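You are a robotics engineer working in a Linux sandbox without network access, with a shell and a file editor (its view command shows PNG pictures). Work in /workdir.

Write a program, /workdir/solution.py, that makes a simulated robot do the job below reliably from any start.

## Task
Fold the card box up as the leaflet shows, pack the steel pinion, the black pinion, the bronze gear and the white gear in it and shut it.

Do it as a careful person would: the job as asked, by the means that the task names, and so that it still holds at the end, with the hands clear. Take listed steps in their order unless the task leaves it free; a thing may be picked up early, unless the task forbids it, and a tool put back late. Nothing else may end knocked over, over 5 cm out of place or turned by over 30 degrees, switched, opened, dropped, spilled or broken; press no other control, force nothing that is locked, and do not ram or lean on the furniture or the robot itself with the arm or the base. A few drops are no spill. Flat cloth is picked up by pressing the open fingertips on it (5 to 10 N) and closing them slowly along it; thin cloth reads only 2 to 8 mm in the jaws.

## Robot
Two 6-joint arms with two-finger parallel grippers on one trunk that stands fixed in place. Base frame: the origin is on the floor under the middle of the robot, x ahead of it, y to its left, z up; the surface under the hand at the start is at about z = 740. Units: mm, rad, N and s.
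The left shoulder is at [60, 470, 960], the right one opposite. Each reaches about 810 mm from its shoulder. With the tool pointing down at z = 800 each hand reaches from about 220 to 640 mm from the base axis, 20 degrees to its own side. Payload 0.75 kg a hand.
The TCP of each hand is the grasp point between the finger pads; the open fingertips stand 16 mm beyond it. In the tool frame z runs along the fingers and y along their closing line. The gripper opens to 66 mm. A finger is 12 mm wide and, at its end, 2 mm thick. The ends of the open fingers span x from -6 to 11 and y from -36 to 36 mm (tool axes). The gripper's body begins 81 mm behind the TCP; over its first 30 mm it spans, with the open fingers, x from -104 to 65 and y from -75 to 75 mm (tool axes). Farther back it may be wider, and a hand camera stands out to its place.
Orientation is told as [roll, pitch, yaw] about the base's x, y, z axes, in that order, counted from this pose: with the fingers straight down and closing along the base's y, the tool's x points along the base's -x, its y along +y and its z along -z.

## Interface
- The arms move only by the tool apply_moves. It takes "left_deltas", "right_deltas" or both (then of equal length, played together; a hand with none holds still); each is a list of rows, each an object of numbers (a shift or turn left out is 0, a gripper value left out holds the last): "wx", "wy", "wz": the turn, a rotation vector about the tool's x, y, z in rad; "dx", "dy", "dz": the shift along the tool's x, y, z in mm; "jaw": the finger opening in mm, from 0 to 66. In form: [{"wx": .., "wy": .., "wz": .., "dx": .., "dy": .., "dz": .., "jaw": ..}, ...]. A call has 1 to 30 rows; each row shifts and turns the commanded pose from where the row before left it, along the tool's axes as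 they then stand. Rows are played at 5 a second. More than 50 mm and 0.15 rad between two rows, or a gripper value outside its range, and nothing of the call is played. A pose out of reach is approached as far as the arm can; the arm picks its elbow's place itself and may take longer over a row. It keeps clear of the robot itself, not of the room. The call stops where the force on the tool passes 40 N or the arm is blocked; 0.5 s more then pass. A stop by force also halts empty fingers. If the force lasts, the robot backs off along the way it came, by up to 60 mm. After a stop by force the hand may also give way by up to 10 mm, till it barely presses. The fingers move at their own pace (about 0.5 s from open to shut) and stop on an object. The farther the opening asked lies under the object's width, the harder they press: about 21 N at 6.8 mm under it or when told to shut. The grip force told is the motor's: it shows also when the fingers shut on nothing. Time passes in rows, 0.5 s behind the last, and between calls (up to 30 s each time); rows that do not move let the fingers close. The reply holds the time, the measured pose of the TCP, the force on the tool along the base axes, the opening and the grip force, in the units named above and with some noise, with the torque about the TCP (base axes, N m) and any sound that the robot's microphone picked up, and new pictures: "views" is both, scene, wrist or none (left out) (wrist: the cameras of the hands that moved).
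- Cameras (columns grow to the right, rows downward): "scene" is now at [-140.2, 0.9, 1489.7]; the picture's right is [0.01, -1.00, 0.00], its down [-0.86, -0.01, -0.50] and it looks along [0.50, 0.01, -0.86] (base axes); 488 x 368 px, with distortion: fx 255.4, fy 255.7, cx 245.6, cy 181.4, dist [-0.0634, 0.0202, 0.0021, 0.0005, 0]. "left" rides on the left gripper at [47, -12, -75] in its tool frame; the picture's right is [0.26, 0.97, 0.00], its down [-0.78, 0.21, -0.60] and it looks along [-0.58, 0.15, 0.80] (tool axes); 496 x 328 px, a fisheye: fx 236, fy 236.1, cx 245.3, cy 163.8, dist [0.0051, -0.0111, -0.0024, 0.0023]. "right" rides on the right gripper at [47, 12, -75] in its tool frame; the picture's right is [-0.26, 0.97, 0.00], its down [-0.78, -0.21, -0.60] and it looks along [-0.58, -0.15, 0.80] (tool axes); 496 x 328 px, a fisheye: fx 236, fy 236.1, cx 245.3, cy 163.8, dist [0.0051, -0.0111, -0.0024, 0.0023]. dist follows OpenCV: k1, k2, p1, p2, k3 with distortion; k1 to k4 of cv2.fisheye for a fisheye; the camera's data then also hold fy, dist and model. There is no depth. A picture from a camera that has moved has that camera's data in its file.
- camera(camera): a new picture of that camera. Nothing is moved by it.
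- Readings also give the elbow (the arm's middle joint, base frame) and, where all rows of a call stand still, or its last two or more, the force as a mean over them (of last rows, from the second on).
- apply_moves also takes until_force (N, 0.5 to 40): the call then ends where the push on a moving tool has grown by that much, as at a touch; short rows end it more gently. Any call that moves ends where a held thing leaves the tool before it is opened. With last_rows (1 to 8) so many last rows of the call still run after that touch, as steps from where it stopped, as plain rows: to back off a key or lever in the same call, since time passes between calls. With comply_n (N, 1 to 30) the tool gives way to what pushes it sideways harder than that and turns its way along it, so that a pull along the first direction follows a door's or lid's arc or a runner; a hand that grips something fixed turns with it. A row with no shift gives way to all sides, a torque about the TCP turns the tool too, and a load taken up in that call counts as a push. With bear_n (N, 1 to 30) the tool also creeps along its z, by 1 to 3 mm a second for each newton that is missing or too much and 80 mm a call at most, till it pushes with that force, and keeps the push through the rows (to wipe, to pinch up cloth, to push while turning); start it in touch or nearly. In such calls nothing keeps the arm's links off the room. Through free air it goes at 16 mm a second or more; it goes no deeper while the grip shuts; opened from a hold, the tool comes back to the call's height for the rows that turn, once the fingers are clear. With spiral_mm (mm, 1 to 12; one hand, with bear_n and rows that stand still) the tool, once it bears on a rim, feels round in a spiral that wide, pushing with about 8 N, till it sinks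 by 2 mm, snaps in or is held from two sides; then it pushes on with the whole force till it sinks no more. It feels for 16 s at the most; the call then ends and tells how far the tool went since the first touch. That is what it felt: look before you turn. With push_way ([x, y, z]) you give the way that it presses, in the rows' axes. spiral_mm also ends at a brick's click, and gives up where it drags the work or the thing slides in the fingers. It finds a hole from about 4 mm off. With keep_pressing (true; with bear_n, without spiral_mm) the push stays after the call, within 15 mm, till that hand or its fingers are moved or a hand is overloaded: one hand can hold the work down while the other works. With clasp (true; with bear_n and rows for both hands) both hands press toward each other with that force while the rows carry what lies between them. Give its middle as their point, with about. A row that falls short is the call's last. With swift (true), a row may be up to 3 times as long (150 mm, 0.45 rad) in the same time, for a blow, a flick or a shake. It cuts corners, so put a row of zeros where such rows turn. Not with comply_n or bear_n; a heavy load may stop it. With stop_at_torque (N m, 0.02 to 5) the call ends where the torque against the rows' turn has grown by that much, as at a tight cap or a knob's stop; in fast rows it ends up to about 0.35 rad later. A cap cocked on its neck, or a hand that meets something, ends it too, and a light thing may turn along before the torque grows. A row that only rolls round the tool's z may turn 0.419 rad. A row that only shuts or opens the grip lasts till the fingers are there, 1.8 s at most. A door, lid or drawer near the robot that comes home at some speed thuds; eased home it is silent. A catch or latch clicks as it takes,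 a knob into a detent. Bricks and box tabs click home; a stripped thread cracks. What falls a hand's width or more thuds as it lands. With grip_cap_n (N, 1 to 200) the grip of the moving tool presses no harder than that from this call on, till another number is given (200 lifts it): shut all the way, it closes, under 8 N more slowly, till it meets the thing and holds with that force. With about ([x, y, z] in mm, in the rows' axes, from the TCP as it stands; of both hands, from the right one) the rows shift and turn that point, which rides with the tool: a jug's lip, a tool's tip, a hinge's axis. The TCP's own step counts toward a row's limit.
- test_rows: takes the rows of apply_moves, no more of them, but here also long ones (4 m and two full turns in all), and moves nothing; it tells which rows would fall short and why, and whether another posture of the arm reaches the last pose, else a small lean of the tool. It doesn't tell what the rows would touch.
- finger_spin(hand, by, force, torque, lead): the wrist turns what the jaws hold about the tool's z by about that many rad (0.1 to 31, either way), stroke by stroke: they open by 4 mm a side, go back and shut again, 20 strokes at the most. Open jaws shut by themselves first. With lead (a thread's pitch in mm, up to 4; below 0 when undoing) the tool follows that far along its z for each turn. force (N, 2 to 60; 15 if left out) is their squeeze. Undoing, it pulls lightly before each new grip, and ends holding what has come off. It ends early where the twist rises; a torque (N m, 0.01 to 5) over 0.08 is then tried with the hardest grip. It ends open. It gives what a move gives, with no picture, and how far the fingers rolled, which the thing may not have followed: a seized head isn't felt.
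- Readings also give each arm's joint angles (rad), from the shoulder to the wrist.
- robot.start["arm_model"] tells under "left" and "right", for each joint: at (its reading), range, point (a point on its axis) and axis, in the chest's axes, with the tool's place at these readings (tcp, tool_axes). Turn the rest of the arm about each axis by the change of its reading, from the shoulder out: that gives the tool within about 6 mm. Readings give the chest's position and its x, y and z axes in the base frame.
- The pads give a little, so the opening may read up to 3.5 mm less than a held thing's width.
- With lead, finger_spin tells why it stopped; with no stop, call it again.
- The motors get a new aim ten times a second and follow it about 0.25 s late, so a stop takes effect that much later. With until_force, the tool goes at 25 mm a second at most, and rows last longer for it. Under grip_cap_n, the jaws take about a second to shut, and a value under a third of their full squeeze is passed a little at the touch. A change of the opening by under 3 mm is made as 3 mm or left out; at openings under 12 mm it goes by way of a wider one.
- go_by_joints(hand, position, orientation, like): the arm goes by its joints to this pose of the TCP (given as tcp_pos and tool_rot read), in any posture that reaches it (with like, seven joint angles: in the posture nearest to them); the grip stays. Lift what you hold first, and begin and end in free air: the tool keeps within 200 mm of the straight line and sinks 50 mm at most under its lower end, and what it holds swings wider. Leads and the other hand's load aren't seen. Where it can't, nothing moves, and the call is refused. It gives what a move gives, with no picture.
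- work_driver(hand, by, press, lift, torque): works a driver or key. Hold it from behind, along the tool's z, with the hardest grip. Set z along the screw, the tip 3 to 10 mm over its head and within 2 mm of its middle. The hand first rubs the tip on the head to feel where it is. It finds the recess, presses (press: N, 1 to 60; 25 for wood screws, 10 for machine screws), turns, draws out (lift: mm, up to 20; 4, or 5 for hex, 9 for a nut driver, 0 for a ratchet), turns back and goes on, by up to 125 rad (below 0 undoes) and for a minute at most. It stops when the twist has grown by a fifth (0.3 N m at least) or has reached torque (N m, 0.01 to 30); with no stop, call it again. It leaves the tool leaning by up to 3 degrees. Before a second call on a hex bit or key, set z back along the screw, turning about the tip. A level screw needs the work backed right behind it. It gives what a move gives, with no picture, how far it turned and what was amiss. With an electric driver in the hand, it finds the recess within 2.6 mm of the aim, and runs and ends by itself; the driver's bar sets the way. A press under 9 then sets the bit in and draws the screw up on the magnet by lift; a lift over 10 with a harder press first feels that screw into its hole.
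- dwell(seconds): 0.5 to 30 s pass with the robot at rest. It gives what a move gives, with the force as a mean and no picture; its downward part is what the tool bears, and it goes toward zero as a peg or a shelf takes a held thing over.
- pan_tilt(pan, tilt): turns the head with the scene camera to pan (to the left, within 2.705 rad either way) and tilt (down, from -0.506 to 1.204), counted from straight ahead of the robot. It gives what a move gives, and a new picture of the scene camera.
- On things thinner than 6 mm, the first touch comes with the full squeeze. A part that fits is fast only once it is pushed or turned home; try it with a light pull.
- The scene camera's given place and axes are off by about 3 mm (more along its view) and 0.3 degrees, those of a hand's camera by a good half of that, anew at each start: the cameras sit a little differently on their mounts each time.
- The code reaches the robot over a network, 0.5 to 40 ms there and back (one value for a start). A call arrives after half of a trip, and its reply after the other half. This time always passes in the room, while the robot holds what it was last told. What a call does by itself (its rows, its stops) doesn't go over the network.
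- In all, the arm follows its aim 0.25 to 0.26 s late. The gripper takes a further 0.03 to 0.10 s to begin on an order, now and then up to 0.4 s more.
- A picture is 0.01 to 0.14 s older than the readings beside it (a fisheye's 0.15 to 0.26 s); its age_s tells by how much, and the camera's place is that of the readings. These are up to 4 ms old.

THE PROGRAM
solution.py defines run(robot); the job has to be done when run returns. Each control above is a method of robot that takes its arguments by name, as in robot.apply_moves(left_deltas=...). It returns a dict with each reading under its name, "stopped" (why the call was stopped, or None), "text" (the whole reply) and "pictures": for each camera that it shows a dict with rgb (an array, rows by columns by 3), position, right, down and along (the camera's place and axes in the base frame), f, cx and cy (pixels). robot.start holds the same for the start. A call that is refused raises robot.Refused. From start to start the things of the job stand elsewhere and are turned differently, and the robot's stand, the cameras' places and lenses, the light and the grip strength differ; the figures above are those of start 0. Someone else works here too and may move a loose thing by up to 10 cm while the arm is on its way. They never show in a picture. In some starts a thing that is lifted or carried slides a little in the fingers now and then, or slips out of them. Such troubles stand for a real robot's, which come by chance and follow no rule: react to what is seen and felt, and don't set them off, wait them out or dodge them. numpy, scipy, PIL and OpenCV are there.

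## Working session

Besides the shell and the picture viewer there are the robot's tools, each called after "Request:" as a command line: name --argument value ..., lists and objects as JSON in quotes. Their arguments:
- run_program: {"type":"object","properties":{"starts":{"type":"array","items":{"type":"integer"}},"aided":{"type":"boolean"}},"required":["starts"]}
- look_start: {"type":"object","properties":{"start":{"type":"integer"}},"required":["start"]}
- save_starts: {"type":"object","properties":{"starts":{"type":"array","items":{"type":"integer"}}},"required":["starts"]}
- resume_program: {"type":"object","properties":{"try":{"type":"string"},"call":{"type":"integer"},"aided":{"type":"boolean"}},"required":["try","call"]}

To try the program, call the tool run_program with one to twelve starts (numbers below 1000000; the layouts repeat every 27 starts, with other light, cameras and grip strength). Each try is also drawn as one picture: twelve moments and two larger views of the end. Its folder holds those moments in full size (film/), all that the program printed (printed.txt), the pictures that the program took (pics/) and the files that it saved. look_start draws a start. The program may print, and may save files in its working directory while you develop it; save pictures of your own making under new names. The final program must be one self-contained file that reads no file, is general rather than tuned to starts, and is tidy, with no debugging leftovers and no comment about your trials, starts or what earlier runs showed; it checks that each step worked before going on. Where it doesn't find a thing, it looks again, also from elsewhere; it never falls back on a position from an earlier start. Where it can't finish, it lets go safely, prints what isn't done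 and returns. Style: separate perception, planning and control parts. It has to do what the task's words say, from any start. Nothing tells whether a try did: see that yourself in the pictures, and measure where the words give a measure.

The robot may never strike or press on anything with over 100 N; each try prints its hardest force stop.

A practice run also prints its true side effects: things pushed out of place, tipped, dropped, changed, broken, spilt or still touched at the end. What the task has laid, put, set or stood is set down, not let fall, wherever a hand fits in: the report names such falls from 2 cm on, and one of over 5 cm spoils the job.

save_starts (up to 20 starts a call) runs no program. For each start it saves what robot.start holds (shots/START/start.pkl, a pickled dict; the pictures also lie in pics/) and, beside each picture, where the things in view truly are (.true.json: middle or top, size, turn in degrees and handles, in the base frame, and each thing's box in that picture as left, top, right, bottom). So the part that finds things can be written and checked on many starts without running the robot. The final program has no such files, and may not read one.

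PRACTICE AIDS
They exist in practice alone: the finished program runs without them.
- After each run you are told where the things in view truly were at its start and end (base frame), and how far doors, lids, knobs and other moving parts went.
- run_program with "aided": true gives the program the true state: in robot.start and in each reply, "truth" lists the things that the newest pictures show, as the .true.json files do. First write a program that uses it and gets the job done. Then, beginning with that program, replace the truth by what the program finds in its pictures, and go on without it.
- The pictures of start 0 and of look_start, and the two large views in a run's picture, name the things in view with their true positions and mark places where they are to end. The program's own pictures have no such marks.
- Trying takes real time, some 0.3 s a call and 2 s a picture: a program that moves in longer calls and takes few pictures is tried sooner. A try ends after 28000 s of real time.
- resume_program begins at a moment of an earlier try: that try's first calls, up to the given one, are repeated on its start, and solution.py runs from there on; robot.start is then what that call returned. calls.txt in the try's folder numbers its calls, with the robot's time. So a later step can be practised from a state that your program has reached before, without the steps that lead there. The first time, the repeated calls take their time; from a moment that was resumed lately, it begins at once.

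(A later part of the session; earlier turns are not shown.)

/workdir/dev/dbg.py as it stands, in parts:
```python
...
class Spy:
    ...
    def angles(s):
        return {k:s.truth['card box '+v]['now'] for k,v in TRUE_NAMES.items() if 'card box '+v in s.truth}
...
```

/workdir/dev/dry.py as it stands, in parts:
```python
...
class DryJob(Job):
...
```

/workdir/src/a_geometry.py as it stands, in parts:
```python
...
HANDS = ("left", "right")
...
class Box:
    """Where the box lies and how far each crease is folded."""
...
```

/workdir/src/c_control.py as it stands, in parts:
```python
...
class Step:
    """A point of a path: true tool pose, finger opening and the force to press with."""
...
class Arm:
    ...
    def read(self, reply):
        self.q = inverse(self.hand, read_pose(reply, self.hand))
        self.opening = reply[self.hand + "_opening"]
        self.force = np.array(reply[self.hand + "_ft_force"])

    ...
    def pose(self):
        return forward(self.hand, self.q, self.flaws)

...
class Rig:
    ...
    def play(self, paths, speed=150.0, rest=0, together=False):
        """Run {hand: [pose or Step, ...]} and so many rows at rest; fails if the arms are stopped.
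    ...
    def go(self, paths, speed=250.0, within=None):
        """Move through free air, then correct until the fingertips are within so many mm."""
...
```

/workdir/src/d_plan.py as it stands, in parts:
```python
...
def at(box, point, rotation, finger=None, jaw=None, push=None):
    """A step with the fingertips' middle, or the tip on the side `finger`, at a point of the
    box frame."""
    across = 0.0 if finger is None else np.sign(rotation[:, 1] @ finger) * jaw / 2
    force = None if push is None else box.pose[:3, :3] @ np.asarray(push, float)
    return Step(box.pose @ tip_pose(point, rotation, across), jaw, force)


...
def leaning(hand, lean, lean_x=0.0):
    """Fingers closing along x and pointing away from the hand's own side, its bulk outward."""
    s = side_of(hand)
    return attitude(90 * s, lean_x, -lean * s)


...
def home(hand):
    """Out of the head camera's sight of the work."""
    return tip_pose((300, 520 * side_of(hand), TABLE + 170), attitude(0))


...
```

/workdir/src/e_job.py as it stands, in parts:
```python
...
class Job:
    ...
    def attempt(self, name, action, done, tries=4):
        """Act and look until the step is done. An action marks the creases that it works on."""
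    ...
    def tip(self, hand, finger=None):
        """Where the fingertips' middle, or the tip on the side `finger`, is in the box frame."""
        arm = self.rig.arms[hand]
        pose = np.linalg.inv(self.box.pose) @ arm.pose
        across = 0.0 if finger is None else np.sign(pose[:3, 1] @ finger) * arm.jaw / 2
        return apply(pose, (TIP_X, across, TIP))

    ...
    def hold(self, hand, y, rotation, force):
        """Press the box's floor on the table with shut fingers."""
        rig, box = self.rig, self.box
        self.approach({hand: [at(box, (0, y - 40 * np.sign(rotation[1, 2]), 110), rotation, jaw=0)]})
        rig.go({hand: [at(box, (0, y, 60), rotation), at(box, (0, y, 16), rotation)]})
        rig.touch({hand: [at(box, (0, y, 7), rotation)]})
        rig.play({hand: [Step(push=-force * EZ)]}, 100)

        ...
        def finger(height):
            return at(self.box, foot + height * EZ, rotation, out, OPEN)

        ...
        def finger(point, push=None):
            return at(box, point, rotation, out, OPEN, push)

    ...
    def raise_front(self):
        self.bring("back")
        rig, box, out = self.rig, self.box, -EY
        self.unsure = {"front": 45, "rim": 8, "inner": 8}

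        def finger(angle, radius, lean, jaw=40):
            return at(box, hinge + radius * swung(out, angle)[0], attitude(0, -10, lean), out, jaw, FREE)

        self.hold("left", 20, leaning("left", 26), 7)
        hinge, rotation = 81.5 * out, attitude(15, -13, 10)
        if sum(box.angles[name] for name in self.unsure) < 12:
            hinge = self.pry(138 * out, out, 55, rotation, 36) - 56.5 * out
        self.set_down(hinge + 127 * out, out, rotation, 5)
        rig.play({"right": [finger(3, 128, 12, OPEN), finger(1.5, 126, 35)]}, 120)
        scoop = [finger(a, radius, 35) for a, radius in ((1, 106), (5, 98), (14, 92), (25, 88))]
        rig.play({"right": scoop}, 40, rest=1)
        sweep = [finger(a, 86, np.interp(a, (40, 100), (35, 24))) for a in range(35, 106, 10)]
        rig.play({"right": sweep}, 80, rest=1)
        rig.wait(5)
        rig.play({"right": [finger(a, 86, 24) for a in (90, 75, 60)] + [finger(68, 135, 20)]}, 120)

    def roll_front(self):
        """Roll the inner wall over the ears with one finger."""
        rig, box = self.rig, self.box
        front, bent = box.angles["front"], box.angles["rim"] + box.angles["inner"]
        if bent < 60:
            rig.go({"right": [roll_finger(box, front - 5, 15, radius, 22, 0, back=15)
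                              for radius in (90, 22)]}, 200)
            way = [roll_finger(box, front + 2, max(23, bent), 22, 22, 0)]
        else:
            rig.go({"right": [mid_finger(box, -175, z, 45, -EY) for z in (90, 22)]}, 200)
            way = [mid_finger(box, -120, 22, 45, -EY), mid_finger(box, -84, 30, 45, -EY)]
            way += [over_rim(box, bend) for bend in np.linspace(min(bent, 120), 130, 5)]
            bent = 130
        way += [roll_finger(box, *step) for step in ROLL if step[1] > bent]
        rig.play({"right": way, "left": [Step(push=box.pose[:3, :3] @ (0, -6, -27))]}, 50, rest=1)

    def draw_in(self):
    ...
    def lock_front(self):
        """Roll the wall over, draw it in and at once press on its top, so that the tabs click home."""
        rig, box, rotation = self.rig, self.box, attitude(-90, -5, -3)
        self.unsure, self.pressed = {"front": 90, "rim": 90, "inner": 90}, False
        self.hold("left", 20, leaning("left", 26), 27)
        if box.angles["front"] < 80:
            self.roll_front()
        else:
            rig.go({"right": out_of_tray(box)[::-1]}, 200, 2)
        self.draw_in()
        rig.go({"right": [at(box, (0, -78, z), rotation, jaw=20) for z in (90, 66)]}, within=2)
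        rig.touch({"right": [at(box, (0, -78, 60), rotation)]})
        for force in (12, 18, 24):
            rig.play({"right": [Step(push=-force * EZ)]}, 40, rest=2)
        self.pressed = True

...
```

```bash
cd /workdir && cat src/d_plan.py; sed -n 335,395p src/e_job.py
```

```text
# ----------------------------------------------------------------------------
# Planning: where the hands, the box and the gears go
# ----------------------------------------------------------------------------
SIDES = {"near": -1, "far": 1}
ENDS = {"front": -1, "back": 1}
# Places of the box at which both arms can work on it, clear of the robot's base plate and the leaflet.
WORK = {"near": (408, 45, 0), "far": (354, -80, 0), "front": (375, -45, 0), "back": (375, 45, 0),
        "lid": (360, 14, 0), "packing": (330, 14, 0)}
# Per side wall: attitude of the prying hand (a low corner of its fingertip leads), holder's lean.
PRYING = {"near": (attitude(105, 8, 15), 33), "far": (attitude(78, -12, 21), 28)}
SWEPT = {"near": 152, "far": 148}  # how far the fingertip has to go for a side to stay upright
# Rolling the inner wall over: front wall's angle, bend beyond it, fingertip's distance from the
# crease, lean, force and drag. Then drawing it in while its tabs scrape: y, lean, force and lift.
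ROLL = ((70, 28, 20, 22, 3), (88, 32, 18, 24, 5), (90, 48, 17, 26, 8), (90, 62, 17, 26, 10),
        (88, 76, 17, 26, 11), (86, 90, 17, 24, 11), (85, 104, 19, 22, 10), (86, 118, 23, 20, 9, 2),
        (88, 132, 28, 16, 7, 3), (90, 142, 32, 16, 5, 3), (90, 144, 38, 16, 4, 2), (90, 144, 48, 10, 3, 2))
PULL = ((-54, 8, 5, 2), (-61, 6, 9, 3), (-65, 4, 14, 4), (-68, 2, 18, 4), (-70, 0, 22, 4),
        (-72, -2, 25, 3), (-72, -3.5, 25, 0), (-72, -4.5, 12, 0), (-68, -5, 0, 0))
SLOTS = {"left": vec((32, 33), (-32, 33), (-32, -24), (32, -24)),
         "right": vec((32, -24), (-32, -24), (-32, 33), (32, 33))}
GEAR_COUNT = 4
DISC = 11.0  # how thick a gear is beside its hub
REACH = 580.0  # from the shoulder to the wrist
PACK_LEAN = 12
LOW, HIGH = 26.0, 78.0  # gears are carried so high: just clear of the others, and over a wall
AISLE = 520.0  # a gear that is carried within this x passes the leaflet


def at(box, point, rotation, finger=None, jaw=None, push=None):
    """A step with the fingertips' middle, or the tip on the side `finger`, at a point of the
    box frame."""
    across = 0.0 if finger is None else np.sign(rotation[:, 1] @ finger) * jaw / 2
    force = None if push is None else box.pose[:3, :3] @ np.asarray(push, float)
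    return Step(box.pose @ tip_pose(point, rotation, across), jaw, force)


def on(box, angles, panel, point):
    """Where a point of the flat blank is in the box frame with the creases at these angles."""
    return apply(box.folded(angles).panel_frames()[panel], point)


def axes(closing, fingers):
    return np.array([np.cross(closing, fingers), closing, fingers]).T


def between(a, b, degrees):
    return a * np.cos(np.radians(degrees)) + b * np.sin(np.radians(degrees))


def swung(out, degrees):
    """Direction of a panel that lay along `out` and is raised, and the way that it moves."""
    return between(out, EZ, degrees), between(EZ, -out, degrees)


def leaning(hand, lean, lean_x=0.0):
    """Fingers closing along x and pointing away from the hand's own side, its bulk outward."""
    s = side_of(hand)
    return attitude(90 * s, lean_x, -lean * s)


def stretch(hand, pose):
    return np.linalg.norm(apply(pose, -200 * EZ) - shoulder(hand))


def home(hand):
    """Out of the head camera's sight of the work."""
    return tip_pose((300, 520 * side_of(hand), TABLE + 170), attitude(0))


def drawn_in(hand, pose, reach):
    """The pose, moved toward the shoulder as far as the arm's reach demands."""
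    pose = pose.copy()
    while stretch(hand, pose) > reach:
        pose[:2, 3] += 5 * unit((shoulder(hand) - pose[:3, 3])[:2] * (0.3, 1))
    return pose


def way_home(hand, pose, box):
    """Up and out along the fingers, then over all the card that stands on the hand's side."""
    card = placed(box, ...)[0]
    tip = apply(pose, TIP * EZ)
    top = max([TABLE + 75, *card[(card[:, 1] - tip[1]) * side_of(hand) > -30, 2]])
    out = frame(position=np.clip(top + 30 - tip[2], 0, 90) * unit(EZ - pose[:3, 2])) @ pose
    over, end = out.copy(), home(hand)
    over[2, 3] = max(out[2, 3], top + 45)
    end[2, 3] = max(end[2, 3], over[2, 3])
    return [drawn_in(hand, out, REACH + 12), drawn_in(hand, over, REACH + 12), Step(end, OPEN), home(hand)]


def viewpoint(hand, target, rotation, far):
    """A pose within reach from which the hand's camera looks at a target from so far away."""
    s = side_of(hand)
    camera, sight = vec(47, -12 * s, -75), unit((-0.58, 0.15 * s, 0.8))
    return drawn_in(hand, frame(rotation, target - rotation @ (camera + far * sight)), REACH - 20)


def survey_poses(hand, box):
    """Views of the blank with the wrist turned every way, which show up the arm's flaws."""
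    s = side_of(hand)
    middle = np.maximum(apply(box.pose, (0, 60, 0)), (340, -np.inf, 0))
    views = ((0, -20, 0, 280, 20), (0, -20, 30, 240, 80), (90, 5, -15, 260, 20), (130, 10, -5, 260, -20),
             (90, -15, 15, 300, 80), (0, 10, 10, 290, 20), (-45, -10, 15, 240, 20), (-90, 0, 26, 230, 20),
             (-70, -15, 5, 270, -10), (0, -10, 40, 250, 20))
    return [viewpoint(hand, middle + s * aside * EY, attitude(-s * heading, lean_x, -s * lean_y), far)
            for heading, lean_x, lean_y, far, aside in views]


def search_pose(box, hand):
    """From here the hand's camera sees into the tray and behind it, where the head cannot."""
    s = side_of(hand)
    return tip_pose(apply(box.pose, (130, 40 + 280 * s, 250)), attitude(-90 * s, 0, -15 * s))


def drag_pose(box, hand, spot, height):
    return tip_pose(apply(box.pose, (*spot, height)), leaning(hand, 15, -10))


def drag_spots(start, end):
    """A spot on the flat card for each hand that it can reach all the way."""
    def merit(hand, spot):
        poses = [drag_pose(box, hand, spot, 0) for box in (start, end)]
        room = min(min(pose[0, 3] - 245, REACH - stretch(hand, pose)) for pose in poses)
        return min(room, 15) - 0.05 * abs(spot[0]) + 0.02 * abs(spot[1])

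    walled = max(start.angles["near side"], start.angles["far side"]) > 20
    rows = {"left": (150, 175, 200), "right": (-135,) if walled else (-30, -60, -110)}
    return {hand: max(((x, y) for x in range(-60, 61, 15) for y in rows[hand]),
                      key=lambda spot: merit(hand, spot)) for hand in HANDS}


def swept_area(box):
    """All that the card covers on its way to and between the work places."""
    places = [box.place + share * (WORK["near"] - box.place) for share in np.linspace(0, 1, 8)]
    for a, b in (("near", "far"), ("far", "front"), ("front", "back"), ("back", "lid")):
        places += list(np.linspace(WORK[a], WORK[b], 5))
    return cKDTree(np.vstack([apply(Box(place).pose, BORDER)[:, :2] for place in places]))


def gear_attitude(hand, point, lean):
    """Fingers leaning away from the shoulder, toward a point."""
    way = unit(point - shoulder(hand)[:2])
    return attitude(np.degrees(np.arctan2(way[1], way[0])), *(lean * way))


def lean_of(rotation):
    return np.degrees(np.arccos(-rotation[2, 2]))


def gear_pose(point, height, rotation):
    """The fingertips' lowest edge so high over a point of the table."""
    lowest = min(1, lean_of(rotation) / 20) * TIP_X * rotation[:, 0]
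    return tip_pose(vec(*point, TABLE + height) - lowest, rotation)


def reaches(hand, point, rotation, spare=10, heights=(DISC, 85)):
    """Whether a hand gets to a gear, and above it, with neither elbow nor wrist straight."""
    poses = [gear_pose(point, height, rotation) for height in heights]
    limit = REACH - spare + max(0, lean_of(rotation) - 30)
    return all(stretch(hand, pose) < limit and inverse(hand, pose)[4] > 0.16 for pose in poses)


def picking_attitude(hand, gear):
    """The least lean at which a hand reaches a gear."""
    for lean in range(PACK_LEAN, 51, 2):
        if reaches(hand, gear, gear_attitude(hand, gear, lean)):
            return gear_attitude(hand, gear, lean)
    raise Failure("a gear is out of reach")


def gear_hand(point):
    return "left" if point[1] > 0 else "right"


def parking_way(gear, spot):
    """From a gear to a spot at the side, bent back into the aisle, as the leaflet may stand askew."""
    way = np.linspace(gear, spot, 7)
    farthest = np.maximum(AISLE, gear[0] - np.abs(way[:, 1] - gear[1]) / 6)
    way[:-1, 0] = np.minimum(way[:, 0], farthest)[:-1]
    return way


def parking_spot(hand, gear, rotation, spots, room, area):
    """Of the bare spots that the card never comes to, a roomy one near the hand's far corner."""
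    x, y = (spots * (1, side_of(hand))).T
    usable = (x < 582) & (y > 300) & (y < 522) & (area.query(spots)[0] > 52)
    cost = np.hypot(x - 560, y - 460) + 4 * np.maximum(0, 62 - room)
    for spot in spots[usable][np.argsort(cost[usable])]:
        passable = (reaches(hand, point, rotation, 0, [DISC + LOW]) for point in parking_way(gear, spot))
        if reaches(hand, spot, rotation) and all(passable):
            return spot
    raise Failure("no room to set a gear aside")


def free_slot(slots, taken):
    """The first slot that has room for a gear, or else the roomiest."""
    return max(slots, key=lambda slot: min([50, *(np.linalg.norm(slot - other) for other in taken)]))


def is_astray(spot):
    """Whether a gear in the tray lies between the slots, with room for the fingers round it."""
    return np.linalg.norm(SLOTS["right"] - spot, axis=1).min() > 18 and np.abs(spot - (0, 3)).max() < 43


def packing_way(box, hand, gear, slot):
    """(point, height) from a gear to its slot: low over the table, round the lid, over a wall."""
    lane = [(187, 390), (187, 250), (182, 110), (135, 35)] if hand == "left" else [(slot[0], -128)]
    *lane, spot = (apply(box.pose, (*point, 0))[:2] for point in (*lane, slot))
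    way = [gear] + [point for point in lane[:-1] if point[1] < gear[1]] + lane[-1:]
    return [(point, LOW) for point in way] + [(way[-1], HIGH), (spot, HIGH)]


def ear_grip(box, side, end, angle, jaw, high=30, force=0.0):
    """The fingers across an ear from above, with the ear folded to this angle."""
    out, away = SIDES[side] * EX, ENDS[end] * EY
    up, inward = swung(out, np.interp(angle, (0, 45), (box.angles[f"{side} side"], 90)))
    fingers = between(-up, between(away, inward, max(angle, 10)), 8 if side == "near" else 5)
    closing = SIDES[side] * np.cross(between(away, inward, max(angle, 10)), up)
    point = 81.5 * out + 78.2 * away + 1.5 * EZ + high * up + 45 * between(away, inward, angle)
    return at(box, point, axes(closing, fingers), jaw=jaw, push=force * between(away, inward, angle + 90))


def rolled(box, front, bend):
    """The inner wall's frame when it is bent by `bend` from the front wall."""
    rim = min(90, 0.58 * bend)
    return box.folded({"front": front, "rim": rim, "inner": bend - rim}).panel_frames()["inner"]


def roll_finger(box, front, bend, radius, lean, force, drag=0.0, back=0.0):
    """The leading fingertip on the inner wall, so far from its crease."""
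    wall = rolled(box, front, bend)
    return at(box, apply(wall, (0, -141.4 - radius, -back)), attitude(0, -5, lean), EY, OPEN,
              force * wall[:3, 2] - drag * wall[:3, 1])


def mid_finger(box, y, z, lean, side=EY, push=None):
    """One of the open fingers at a point in the box's middle plane."""
    return at(box, (0, y, z), attitude(0, -5, lean), side, OPEN, push)


def out_of_tray(box):
    """From astride the front wall's foot to above it."""
    return [mid_finger(box, -48, 14, 10), mid_finger(box, -30, 70, 20), mid_finger(box, -50, 120, 20)]


def over_rim(box, bend):
    """One finger keeps the front wall upright while the other rests on the inner wall."""
    return astride(box, apply(rolled(box, 90, bend), (0, -163.4, 0)), vec(0, -84, 30))


def lid_carry(box, back, lid):
    """The lower finger under the flap, with the back wall and the lid at these angles."""
    rotation = attitude(0, -10, -np.interp(back + lid, (55, 110), (35, 25)))
    inward = rotation[:, 2] if back + lid < 60 else -swung(EY, back + lid)[0]
    edge = on(box, {"back": back, "lid": lid}, "flap", (0, 330, 0))
    return at(box, edge + 32 * inward, rotation, EY, np.interp(back, (40, 70), (OPEN, 28)))


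def wing_grip(box, side, angle, jaw, along=115):
    """The fingers across a wing from the flap's end. They fold it to this angle and keep the
    lid steep enough for the wrist."""
    steeper = np.interp(angle, (30, 120), (0, max(0, 48 - box.angles["back"] - box.angles["lid"])))
    lid = box.folded({"back": box.angles["back"] + steeper}).panel_frames()["lid"]
    wing, normal = (lid[:3, :3] @ way for way in swung(SIDES[side] * EX, angle))
    lean = np.interp(angle, (60, 135), (8, 33 if side == "near" else 22))
    point = apply(lid, (77 * SIDES[side], 134.6 + along, CARD / 2)) + 33 * wing
    return at(box, point, axes(-normal, -between(lid[:3, 1], wing, lean)), jaw=jaw)


def flap_grip(box, angle, jaw, out=24):
    """The fingers across the flap, which they fold to this angle while they draw the lid back."""
    give = np.interp(angle, (40, 110), (0, 1))
    angles = {"flap": angle, "back": box.angles["back"] - 9 * give, "lid": box.angles["lid"] - 7 * give}
    flap = box.folded(angles).panel_frames()["flap"]
    fingers = -between(flap[:3, 1], -flap[:3, 0], np.interp(angle, (20, 110), (0, 25)))
    return at(box, apply(flap, (0, 287.4 + out, CARD / 2)), axes(-flap[:3, 2], fingers), jaw=jaw)


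def behind_lid(box, back, lid, up, gap=0.0):
    """The upper finger on the lid's outer face, so far up from its hinge."""
    point = on(box, {"back": back, "lid": lid}, "lid", (0, 134.6 + up, -gap))
    return at(box, point, attitude(0, -5, -60), -EY, 56, FREE)


def behind_wall(box, back, gap=0.0):
    """The shut fingers at the top of the back wall's outer face, or so far behind it and higher."""
    point = on(box, {"back": back}, "back", (0, 132, 0)) + gap * vec(0, 1, 0.5)
    return at(box, point, attitude(0, -5, -np.interp(back, (30, 42), (48, 57))), -EY, 0, FREE)


def astride(box, inner, outer, push=FREE):
    """One fingertip at each of two points in the box's middle plane, `inner` nearer its middle."""
    line = inner - outer
    lean = np.degrees(np.arctan(line[2] / line[1]))
    return at(box, inner, attitude(0, -5, lean), line, min(OPEN, np.linalg.norm(line)), push)


def over_hinge(box, lid):
    """One finger keeps the back wall upright while the other bends the lid down."""
    angles = {"back": 90, "lid": lid}
    return astride(box, on(box, angles, "lid", (0, 179.6, 0)),
                   on(box, angles, "back", (0, 121.5, 0)), -8 * EY)


def over_flap(box, lid, flap, gap=0.0, push=FREE):
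    """One finger holds the lid down while the other bends the flap in."""
    angles = {"back": 90, "lid": lid, "flap": flap}
    return astride(box, on(box, angles, "lid", (0, 250.6, -gap)),
                   on(box, angles, "flap", (0, 315.4, -gap)), push)


def on_lid(box, lid, lean=4, jaw=62):
    """One finger on the lid, the other clear of the front wall."""
    point = on(box, {"back": 90, "lid": lid}, "lid", (0, 250.6, 0))
    return at(box, point, attitude(0, -5, lean), EY, jaw, FREE)
            if is_astray(spot) and self.tries_at(self.on_table(spot)) < 2:
                return self.reseat(index)
        hand = gear_hand(gear)
        rotation = gear_attitude(hand, self.box.place[:2], PACK_LEAN)
        if not reaches(hand, gear, rotation, 0):
            return self.park(gear)
        self.tried.append(gear)
        slot = free_slot(SLOTS[hand], self.packed)
        gear = self.pick(hand, gear, rotation)
        self.carry(hand, rotation, packing_way(self.box, hand, gear, slot), CARD)
        self.packed.append(slot)

    def reseat(self, index):
        """Move a gear in the tray to the nearest slot, so that the others have room."""
        spot, others = self.packed[index], self.packed[:index] + self.packed[index + 1:]
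        slot = free_slot(sorted(SLOTS["right"], key=lambda slot: np.linalg.norm(slot - spot)), others)
        rotation = gear_attitude("right", self.box.place[:2], PACK_LEAN)
        self.tried.append(self.on_table(spot))
        gear = self.pick("right", self.on_table(spot), rotation, CARD, 36)
        self.carry("right", rotation, [(gear, LOW + CARD), (self.on_table(slot), LOW + CARD)], CARD)
        self.packed[index] = slot

    # Leaflet steps 2 and 3: side walls and ears

    def set_down(self, foot, out, rotation, force):
        """Set the right hand's outer fingertip on the table, open, at a point of the box frame."""
        def finger(height):
            return at(self.box, foot + height * EZ, rotation, out, OPEN)

        self.rig.go({"right": [finger(45), finger(15)]}, 200, 2)
        self.rig.touch({"right": [finger(5)]}, force)

    def pry(self, hinge, out, width, rotation, upto):
        """Raise a flat panel by friction on its edge until it keeps a gap. The left fingers
        rest on the floor and first slide the card against the right fingertip. Gives where
        the panel's hinge has been felt to be."""
        rig, box, holder = self.rig, self.box, self.rig.arms["left"]

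        def finger(point, push=None):
            return at(box, point, rotation, out, OPEN, push)

        def on_edge(rise, down=0.0):
            angle = np.degrees(np.arcsin(rise / width))
            along, way = swung(out, angle)
            return finger(hinge + (width - 1.5) * along, min(angle / 5, 5) * way - 13 * along - down * EZ)

        self.set_down(hinge + (width + 6) * out, out, rotation, 10)
        way = box.pose[:3, :3] @ out
        rig.play({"left": [Step(holder.moved(11 * way), push=4 * way - 7 * EZ)]}, 30, rest=1)
        holder.settle()
        hinge = self.tip("right", out) - width * out
        rig.play({"right": [on_edge(0, 10)], "left": [Step(push=9 * way - 25 * EZ)]}, 50, rest=1)
        for rise in (2, 5, 9, 13, *np.arange(15, width - 3, 2.0)):
            rig.play({"right": [on_edge(rise)]}, 20)
            reach = self.tip("right", out) - hinge
            if np.hypot(reach @ out, reach[2]) < width - 15:
                raise Failure("the finger slipped off the edge")
            if reach[2] > width * np.sin(np.radians(upto)):
                break
        rig.wait(6)
        top = self.tip("right", out)
```

```bash
cd /workdir && cat src/c_control.py; cat dev/dry.py; cat build.py
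```

```text
# ----------------------------------------------------------------------------
# Control
# ----------------------------------------------------------------------------
# How far a joint's aim must lead it: against friction (rad), and against the arm's weight
# (rad for each m of the hand's lever).
FRICTION = vec(2.6, 19.0, 7.6, 2.0, 3.3, 2.8) / 1000
SAG = vec(0, 45, 14, 75, 25, 0) / 1000
STIFFNESS = vec(160, 300, 400, 85, 100, 80)  # N m per rad
HOLDING = 18.0  # a hand that stands and presses down this hard must not lose force to friction
OPEN = 66.0
FREE = np.zeros(3)


class Failure(Exception):
    """A try at a step went wrong."""


class Hopeless(Exception):
    """There is no use in trying again."""


class Step:
    """A point of a path: true tool pose, finger opening and the force to press with."""

    def __init__(self, pose=None, jaw=None, push=None):
        self.pose, self.jaw, self.push = pose, jaw, push


class Arm:
    """One arm: its readings, its calibration and the pose that it is commanded to."""

    def __init__(self, hand, reply):
        self.hand = hand
        self.flaws = np.zeros(len(FLAWS))
        self.jaw = OPEN
        self.read(reply)
        self.halt()

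    def read(self, reply):
        self.q = inverse(self.hand, read_pose(reply, self.hand))
        self.opening = reply[self.hand + "_opening"]
        self.force = np.array(reply[self.hand + "_ft_force"])

    @property
    def pose(self):
        return forward(self.hand, self.q, self.flaws)

    @property
    def target(self):
        return forward(self.hand, self.goal, self.flaws)

    def moved(self, shift):
        return frame(position=shift) @ self.target

    def joints_for(self, pose):
        ideal = pose
        for _ in range(3):
            q = inverse(self.hand, ideal) - self.flaws[:6]
            reached = forward(self.hand, q, self.flaws)
            ideal = pose @ np.linalg.inv(reached) @ forward(self.hand, q + self.flaws[:6])
        if q[2] < 0.27 or q[1] > 1.2 or not 0.1 < q[4] < 2.17 or max(abs(q[3]), abs(q[5])) > 3.02:
            raise Failure(f"the {self.hand} arm cannot reach {np.round(pose[:3, 3])}")
        return q

    def aim_for(self, q, push):
        """The command that brings the joints to q against their friction and presses there."""
        before, way = self.goal + self.strain(self.push), np.linalg.norm(q - self.goal)
        self.bias *= np.exp(-way / 0.7)
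        self.goal, self.push = q, push
        after = q + self.strain(push)
        if way < 1e-4 and push[2] < -HOLDING:
            before = q + self.strain(FREE)
        share = np.minimum(1, np.abs(after - before) / 0.003)
        self.lead += (np.sign(after - before) * FRICTION - self.lead) * share
        return forward(self.hand, after + self.lead + self.bias)

    def strain(self, push):
        """How far the joints give under the arm's weight and a push."""
        tip, hand = jacobian(self.hand, self.goal, (TIP * EZ, -110 * EZ)).transpose(1, 0, 2) / 1000
        return tip @ push / STIFFNESS + SAG * hand[:, 2]

    def row_to(self, aim, jaw):
        step = np.linalg.inv(self.aim) @ aim
        self.aim, self.jaw = aim, jaw
        values = [*step[:3, 3], *rotvec_of(step[:3, :3]), jaw]
        return dict(zip(("dx", "dy", "dz", "wx", "wy", "wz", "jaw"), map(float, values)))

    def settle(self):
        """Go on from where the tool has come to rest."""
        self.goal = self.q.copy()

    def resync(self):
        """Go on from where the tool is, with the command as it stands."""
        self.settle()
        self.bias = inverse(self.hand, self.aim) - self.q - self.lead - self.strain(self.push)

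    def halt(self):
        """At the start and after a stop the robot commands about what holds the arm where it is."""
        self.settle()
        self.push, self.lead, self.bias = np.zeros(3), np.zeros(6), np.zeros(6)
        self.aim = forward(self.hand, self.q + 0.8 * self.strain(FREE))
        self.anchored = False


class Rig:
    """Moves both arms along paths of true tool poses and takes pictures."""

    def __init__(self, robot):
        self.robot = robot
        self.reply = robot.start
        self.arms = {hand: Arm(hand, robot.start) for hand in HANDS}
        self.mounts = {name: np.eye(4) for name in CAMERAS}
        self.gains = {}
        self.clicks = 0

    def take(self, reply):
        self.reply = reply
        self.clicks += reply["text"].partition("heard:")[2].partition("\n")[0].count("click")
        for arm in self.arms.values():
            arm.read(reply)

    def play(self, paths, speed=150.0, rest=0, together=False):
        """Run {hand: [pose or Step, ...]} and so many rows at rest; fails if the arms are stopped.

        With `together` the hands reach each of their steps at the same time.
        """
        legs = {hand: self._legs(hand, path, speed) for hand, path in paths.items()}
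        if together:
            counts = np.max([[leg[2] for leg in way] for way in legs.values()], 0)
            legs = {hand: [(a, b, n) for (a, b, _), n in zip(way, counts)] for hand, way in legs.items()}
        tracks = {hand: self._track(hand, way) for hand, way in legs.items()}
        count = max(map(len, tracks.values())) + rest
        for track in tracks.values():
            track += track[-1:] * (count - len(track))
        rows = {hand: [] for hand in paths}
        for k in range(count):
            moves = {}
            for hand, track in tracks.items():
                arm, (q, jaw, push) = self.arms[hand], track[k]
                moves[hand] = (arm.aim, arm.aim_for(q, push), jaw)
            parts = int(np.max([np.divide(distance(a, b), (48, 0.145))
                                for a, b, _ in moves.values()])) + 1
            for hand, (a, b, jaw) in moves.items():
                rows[hand] += [self.arms[hand].row_to(blend(a, b, (i + 1) / parts), jaw)
                               for i in range(parts)]
            if max(map(len, rows.values())) > 26 or k == count - 1:
                self._send(rows)
                rows = {hand: [] for hand in paths}

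    def _legs(self, hand, path, speed):
        """A path as (from, to, number of rows), with what its steps leave out filled in."""
        arm = self.arms[hand]
        legs, last = [], Step(arm.target, arm.jaw, arm.push)
        for step in path:
            step = step if isinstance(step, Step) else Step(step)
            step = Step(last.pose if step.pose is None else step.pose,
                        last.jaw if step.jaw is None else step.jaw,
                        last.push if step.push is None else np.asarray(step.push, float))
            shift, swing = distance(last.pose, step.pose)
            size = max(shift, swing * 280, 2 * np.linalg.norm(step.push - last.push))
            legs.append((last, step, max(1, int(np.ceil(size * 5 / speed - 0.01)))))
            last = step
        return legs

    def _track(self, hand, legs):
        """Rows of (joints, jaw, push) along straight lines."""
        return [(self.arms[hand].joints_for(blend(a.pose, b.pose, share)),
                 a.jaw + share * (b.jaw - a.jaw), a.push + share * (b.push - a.push))
                for a, b, count in legs for share in np.arange(1, count + 1) / count]

    def _send(self, rows):
        self.take(self.robot.apply_moves(**{hand + "_deltas": r for hand, r in rows.items()}))
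        if self.reply["stopped"] or "out of reach" in self.reply["text"]:
            for hand in HANDS if self.reply["stopped"] else rows:
                self.arms[hand].halt()
            raise Failure(self.reply["stopped"] or "a pose was out of reach")

    def go(self, paths, speed=250.0, within=None):
        """Move through free air, then correct until the fingertips are within so many mm."""
        self.play(paths, speed, rest=1 if within else 0)
        goals = {hand: self.arms[hand].target for hand in paths}
        for _ in range(4 if within else 0):
            off = {}
            for hand, goal in goals.items():
                arm = self.arms[hand]
                if np.linalg.norm(apply(arm.pose, EZ * TIP) - apply(goal, EZ * TIP)) > within:
                    chance = 0.35 * (arm.goal - arm.q)  # this much of a miss will not repeat
                    arm.resync()
                    arm.bias -= chance
                    off[hand] = [goal]
            if not off:
                break
            self.play(off, speed, rest=1)

    def touch(self, paths, force=6.0):
        """End the paths just over a surface and settle the fingertips on it."""
        self.play({hand: path + [Step(push=-force * EZ)] for hand, path in paths.items()}, 60, rest=1)
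        for hand in paths:
            self.arms[hand].settle()

    def wait(self, seconds, **pushes):
        """Keep still, with the commands in the middle of the joints' friction so that nothing creeps."""
        rows = {}
        for hand, arm in self.arms.items():
            arm.lead, arm.push = np.zeros(6), pushes.get(hand, arm.push)
            rows[hand] = [arm.row_to(arm.aim_for(arm.goal, arm.push), arm.jaw)]
        self._send(rows)
        self.take(self.robot.dwell(seconds=seconds))

    def anchor(self, hand):
        """In free air, give the arm's command outright; rows only tell how it changes."""
        arm = self.arms[hand]
        if not arm.anchored:
            angles = Rotation.from_matrix(arm.aim[:3, :3] @ TOOL_DOWN.T).as_euler("xyz")
            self.take(self.robot.go_by_joints(hand=hand, position=arm.aim[:3, 3].tolist(),
                                              orientation=angles.tolist(),
                                              like=list(self.reply[hand + "_joint angles"])))
            arm.anchored = True

    def turn_head(self, pan, tilt):
        self.take(self.robot.pan_tilt(pan=pan, tilt=tilt))

    def calibrate(self, mounts, flaws):
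        self.mounts = mounts
        for hand, arm in self.arms.items():
            arm.flaws = flaws[hand]

    def picture(self, name, path=None):
        """A view; a hand first goes along a path and comes to rest, as its pictures lag."""
        if path:
            self.play({name: path}, 300, rest=3)
        data = self.robot.camera(camera=name)["pictures"][name]
        if name not in self.gains:
            self.gains[name] = red_gain(data["rgb"])
        view = View(data, self.gains[name], name, self.arms[name].q if name in HANDS else None)
        view.pose = view.pose_for(self.mounts, {hand: arm.flaws for hand, arm in self.arms.items()})
        return view
# offline kinematic dry run: python3 dev/dry.py [filter] [x y yaw]
import sys,glob,pickle,functools
exec(''.join(open(f).read() for f in sorted(glob.glob('/workdir/src/*.py')))); exec(open('/workdir/dev/dbg.py').read())
DRY=True; STATE=None; hand_cloud=functools.lru_cache(None)(hand_cloud)
ONLY=sys.argv[1] if len(sys.argv)>1 else ''
def arm_cloud(h,q,jaw):
    T=forward(h,q); C=hand_cloud(round(jaw/4)*4); P=apply(T,C); w=T[:3,3]-200*T[:3,2]
    r=turn(EZ*-side_of(h)*q[0])@turn(EY*q[1]); e=shoulder(h)+r@vec(59.5,0,300)
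    u=unit(e-w); a=unit(np.cross(u,EZ)); b=np.cross(u,a); s=np.arange(0,300,15)[:,None,None]; t=(np.arange(8)*np.pi/4)[None,:,None]
    F=(w+u*s+32*(a*np.cos(t)+b*np.sin(t))).reshape(-1,3)
    return np.vstack([P,F]),np.r_[C[:,2],np.full(len(F),-300)]
def panel_gap(box,P):
    out={}; Fr=box.panel_frames()
    for n,(_,_,_,o) in PANELS.items():
        L=apply(np.linalg.inv(box.pose@Fr[n]),P); o=np.array(o); lo,hi=np.r_[o.min(0),0],np.r_[o.max(0),CARD]
        out[n]=np.linalg.norm(np.maximum(0,np.maximum(lo-L,L-hi)),axis=1)
    return out
class DryRig(Rig):
    def __init__(s):
        super().__init__(type('R',(),dict(start=pickle.load(open('/workdir/shots/0/start.pkl','rb')),n=0))()); s.time=0; s.calls=0
        for a in s.arms.values():
            def aim_for(q,push,a=a,f=a.aim_for):
                r=f(q,push); a.q=q.copy(); a.trace=getattr(a,'trace',[])+[q.copy()]; return r
            a.aim_for=aim_for
    def _send(s,rows):
        n=max(len(getattr(s.arms[h],'trace',[])) for h in rows); m=len(next(iter(rows.values()))); s.time+=m/5+0.6; s.calls+=1
        log=[{h:((a.trace[k],rows[h][min(m-1,k*m//n)]['jaw']) if h in rows else (a.q,a.jaw)) for h,a in s.arms.items()} for k in range(n)]
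        for h in rows:
            if not all(0<=r['jaw']<=66 for r in rows[h]) or len(rows[h])>30: print('BAD ROWS',len(rows[h]),max(r['jaw'] for r in rows[h]))
        for a in s.arms.values(): a.trace=[]; a.opening=max(a.jaw,20 if s.gear else 0)
        s.reply=dict(stopped=None,text='')
        f=sys._getframe(1); o=[]
        while f:
            if isinstance(f.f_locals.get('self'),Job) and f.f_code.co_name not in('attempt','do','fold','<lambda>'): o.append('%s:%d'%(f.f_code.co_name,f.f_lineno))
            f=f.f_back
        if o and o[0].startswith(('twist','slide_tray')):
            for h in rows: s.arms[h].opening=max(s.arms[h].opening,3.5)
        if ONLY not in s.job.doing: return
        box=s.job.shown or s.job.box
        hh=pl=tb=999; reach=0; near={}; q4=[9,0]; roll=0; leaf=0
        for row in log:
            C={h:arm_cloud(h,*row[h]) for h in HANDS}
            hh=min(hh,cKDTree(C['left'][0]).query(C['right'][0],distance_upper_bound=60)[0].min())
            for h in rows:
                P,z=C[h]
                pl=min(pl,np.maximum(P[:,0]-165,P[:,2]-845).min()); tb=min(tb,P[z<-30,2].min()-740); q=row[h][0]
                T=forward(h,q); reach=max(reach,stretch(h,T)); q4=[min(q4[0],q[4]),max(q4[1],q[4])]; roll=max(roll,abs(q[3]),abs(q[5])); leaf=max(leaf,(P[:,0]-0.66*(P[:,2]-740))[(P[:,1]>-275)&(P[:,1]<390)].max(initial=0))
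                for n,d in panel_gap(box,P).items():
                    for part,m in (('t',z>-20),('B',z<=-20)):
                        if d[m].min()<(4 if part=='t' else 10): k=h[0]+part+':'+SHORT.get(n,n); near[k]=min(near.get(k,99),d[m].min())
        bad=[t for t,c in (('hands %.0f'%hh,hh<25),('plate %.0f'%pl,pl<15),('table %.0f'%tb,tb<12),('reach %.0f'%reach,reach>585),('q4 %.2f-%.2f'%tuple(q4),q4[0]<.4 or q4[1]>2.1),('roll %.2f'%roll,roll>2.8),('leaflet %.0f'%leaf,leaf>515)) if c]
        if bad or near: print('  ','<'.join(o[:2]),' '.join(bad),'|',' '.join('%s=%.0f'%kv for kv in near.items()))
    gear=False
    def wait(s,t,**k): s.time+=t
    def anchor(s,h): pass
    def turn_head(s,*a): pass
    def picture(s,n,path=None):
        if path: s.play({n:path},300,rest=3)
class DryJob(Job):
    def __init__(s): 
        Job.__init__(s,type('R',(),dict(start=pickle.load(open('/workdir/shots/0/start.pkl','rb'))))()); s.spy=type('S',(),dict(log=lambda *a:0))(); s.rig=DryRig(); s.rig.job=s; s.shown=None
    def attempt(s,name,action,done,*a):
        outer=s.doing; s.doing=name; s.unsure={}; print(name,'t %.0f calls %d'%(s.rig.time,s.rig.calls))
        try: action()
        except Failure as e: print('FAILURE',e)
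        s.shown=s.box.folded(s.unsure); s.let_go(); s.look(s.unsure); s.shown=None; s.doing=outer
    def look(s,unsure=None):
        s.box=s.box.folded(unsure or {})
        if any('side' in n or 'ear' in n for n in unsure or {}): s.inspect((0,70*(1 if s.box.place[1]>0 else -1),0))
        elif max((unsure or {}).get('front',0),(unsure or {}).get('lid',0))>80: s.inspect((60,-80,50),25)
    def clear_gears(s): pass
    def approach(s,p,v=250): s.rig.go(p,v)
if __name__=='__main__':
    J=DryJob(); J.box=Box((float(sys.argv[2]),float(sys.argv[3]),np.radians(float(sys.argv[4]))) if len(sys.argv)>2 else (381,28,0))
    J.doing='survey'; J.rig.go({h:[home(h)] for h in HANDS})
    for h in HANDS:
        for p in survey_poses(h,J.box): J.rig.go({h:[p]},300)
        J.rig.go({h:[home(h)]},300)
    J.fold()
    for g in ((540,400),(500,-420),(540,330),(550,-330)):
        g=vec(*g); find_gears=lambda v,b,eager=False:[g]; J.next_gear=lambda:g; J.rig.gear=True; J.packed=getattr(J,'packed',[])
        J.attempt("packing",J.pack_one,None)
    J.rig.gear=False; J.close(); print('t %.0f calls %d'%(J.rig.time,J.rig.calls))
#!/usr/bin/env python3
# build.py [exp.py [state.pkl ...]] : concatenates src (+ dev helpers and an experiment) into solution.py
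import sys,glob,base64,pickle,os
s=''.join(open(f).read() for f in sorted(glob.glob('/workdir/src/*.py')))
if len(sys.argv)>1:
    s+='\n\n'+open('/workdir/dev/dbg.py').read()
    s+='\nSTATE=%r\n'%[os.path.abspath(f) for f in sys.argv[2:]]
    s+=open(sys.argv[1]).read()
compile(s,'solution.py','exec'); open('/workdir/solution.py','w').write(s)
```

```bash
cd /workdir && python3 - <<'E'
p='src/e_job.py'; s=open(p).read()
s=s.replace('''        """Roll the inner wall over the ears with one finger."""
        rig, box = self.rig, self.box
        front, bent = box.angles["front"], box.angles["rim"] + box.angles["inner"]
        if bent < 60:''','''        """Roll the inner wall over the ears with one finger. The side walls must be free to give,
        so the holder stands steep, clear of the back ears, until the other hand needs the room."""
        rig, box = self.rig, self.box
        front, bent = box.angles["front"], box.angles["rim"] + box.angles["inner"]
        self.hold("left", 15, leaning("left", 17), 27)
        if bent < 60:''')
s=s.replace('''        rig.play({"right": way, "left": [Step(push=box.pose[:3, :3] @ (0, -6, -27))]}, 50, rest=1)
''','''        rig.play({"right": way[:-2], "left": [Step(push=box.pose[:3, :3] @ (0, -6, -27))]}, 50)
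        rig.play({"right": way[-2:], "left": [at(box, self.tip("left"), leaning("left", 28))]}, 50, rest=1)
''')
s=s.replace('''        self.hold("left", 20, leaning("left", 26), 27)
        if box.angles["front"] < 80:
            self.roll_front()
        else:
''','''        if box.angles["front"] < 80:
            self.roll_front()
        else:
            self.hold("left", 15, leaning("left", 28), 27)
''')
s=s.replace('''self.hold("left", 20, leaning("left", 26), 7)''','''self.hold("left", 15, leaning("left", 24), 7)''')
open(p,'w').write(s)
E
python3 dev/dry.py 'front wall' | grep -A12 -E "front wall"
cat > tmp/dry2.py <<'E'
import sys; sys.argv=['x','front']
__name__='m'; exec(open('/workdir/dev/dry.py').read())
W={'near side':90,'far side':90,'near front ear':87,'far front ear':86,'near back ear':87,'far back ear':87}
for a in ({'front':55,'rim':27,'inner':65},{'front':60,'rim':70,'inner':60},{'front':88,'rim':80,'inner':80}):
    J=DryJob(); J.box=Box((375,45,0),{**W,**a}); J.doing='x'; J.rig.go({h:[home(h)] for h in HANDS})
    print(a); J.attempt('front',J.lock_front,None)
E
python3 tmp/dry2.py
```

```text
raising the front wall t 468 calls 185
   hold:1292<raise_front:1618  | lt:floor=2 lB:fB=6 lB:nB=6
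   hold:1293<raise_front:1618  | lt:floor=2 lB:fB=6 lB:nB=6
   set_down:1492<pry:1508  | rt:In=2
   pry:1510<raise_front:1621  | lt:floor=2
   pry:1513<raise_front:1621  | rt:In=2 lt:floor=2
   pry:1515<raise_front:1621  | rt:In=2
   pry:1525<raise_front:1621  | lt:floor=2
   raise_front:1625  | rt:In=2
   raise_front:1627 hands 12 | 
   let_go:1303  | lt:floor=2
locking the front wall t 532 calls 219
   hold:1292<roll_front:1636  | lt:floor=3
   hold:1293<roll_front:1636  | lt:floor=3
   roll_front:1638<lock_front:1663  | rt:In=2 rB:In=0
   roll_front:1647<lock_front:1663  | rt:In=0 rB:In=0 lt:floor=3 rt:Rim=0 rt:Fr=1 rB:Rim=7
   roll_front:1648<lock_front:1663 hands 17 | rB:Fr=3 rt:Rim=0 rB:Rim=0 rt:In=2 rB:In=0 lt:floor=2 rt:Fr=0 lB:fB=1 lB:nB=1
   draw_in:1655<lock_front:1667 hands 21 | rt:Fr=0 rB:Fr=3 rt:Rim=0 rB:Rim=0 rB:In=0 lt:floor=2 lB:fB=1 lB:nB=1 rt:In=2
   draw_in:1656<lock_front:1667 hands 23 | rB:Rim=0 rt:In=1 rB:In=0 rt:Rim=0 rt:Fr=0 rB:Fr=2
   let_go:1303  | rt:Rim=3
   let_go:1303  | lt:floor=2 lB:fB=1 lB:nB=1
raising the back wall t 589 calls 239
folding the near wing t 631 calls 254
folding the far wing t 691 calls 274
{'front': 55, 'rim': 27, 'inner': 65}
front t 4 calls 1
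   hold:1292<roll_front:1636  | lt:floor=3
   hold:1293<roll_front:1636  | lt:floor=3
   roll_front:1647<lock_front:1663  | lt:floor=3 rt:In=0 rt:Fr=0 rt:Rim=0 rB:Rim=2 rB:In=0 rB:Fr=7
   roll_front:1647<lock_front:1663  | rt:Fr=1 rt:Rim=1 rB:Rim=9 rt:In=3 rB:In=0 lt:floor=3
   roll_front:1648<lock_front:1663 hands 17 | rB:In=2 lt:floor=2 rB:Fr=6 rB:Rim=6 lB:fB=1 lB:nB=1
   draw_in:1655<lock_front:1667 hands 21 | rB:Fr=8 rB:Rim=8 rB:In=0 lt:floor=2 lB:fB=1 lB:nB=1
   draw_in:1656<lock_front:1667 hands 23 | rB:In=3 rB:Fr=9 rB:Rim=3 rt:Fr=0 rt:Rim=0 rt:In=0
   lock_front:1668  | rt:In=0
   lock_front:1669  | rt:In=0
   lock_front:1671  | rt:In=0
   lock_front:1671  | rt:In=0
   lock_front:1671  | rt:In=0
   let_go:1303  | rt:Rim=3
   let_go:1303  | lt:floor=2 lB:fB=1 lB:nB=1
{'front': 60, 'rim': 70, 'inner': 60}
front t 4 calls 1
   hold:1292<roll_front:1636  | lt:floor=3
   hold:1293<roll_front:1636  | lt:floor=3
   roll_front:1647<lock_front:1663  | lt:floor=3 rt:Fr=0 rt:Rim=0 rB:Fr=9 rB:Rim=7 rt:In=0 rB:In=7
   roll_front:1647<lock_front:1663  | rt:In=0 lt:floor=3
   roll_front:1648<lock_front:1663 hands 17 | rt:In=0 lt:floor=2 lB:fB=1 lB:nB=1 rB:Fr=10 rB:In=10
   draw_in:1655<lock_front:1667 hands 21 | rt:In=0 rB:In=0 lt:floor=2 lB:fB=1 lB:nB=1
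   draw_in:1656<lock_front:1667 hands 23 | rt:In=0 rB:In=2 rB:Fr=10 rB:Rim=9 rt:Fr=0 rt:Rim=0
   let_go:1303  | rt:Rim=3
   let_go:1303  | lt:floor=2 lB:fB=1 lB:nB=1
{'front': 88, 'rim': 80, 'inner': 80}
front t 4 calls 1
   hold:1291<lock_front:1665  | lB:fB=7 lB:nB=7
   hold:1292<lock_front:1665  | lt:floor=2 lB:fB=1 lB:nB=1
   hold:1293<lock_front:1665  | lt:floor=2 lB:fB=1 lB:nB=1
   draw_in:1655<lock_front:1667 hands 21 | lt:floor=2 lB:fB=1 lB:nB=1 rt:In=0 rB:In=3 rB:Rim=8
   draw_in:1656<lock_front:1667 hands 23 | rt:In=0
   lock_front:1669  | rt:Rim=3 rt:In=3
   lock_front:1671  | rt:Rim=3 rt:In=3
   lock_front:1671  | rt:Rim=3 rt:In=3
   lock_front:1671  | rt:Rim=3 rt:In=3
   let_go:1303  | rt:Rim=3
   let_go:1303  | lt:floor=2 lB:fB=1 lB:nB=1
```

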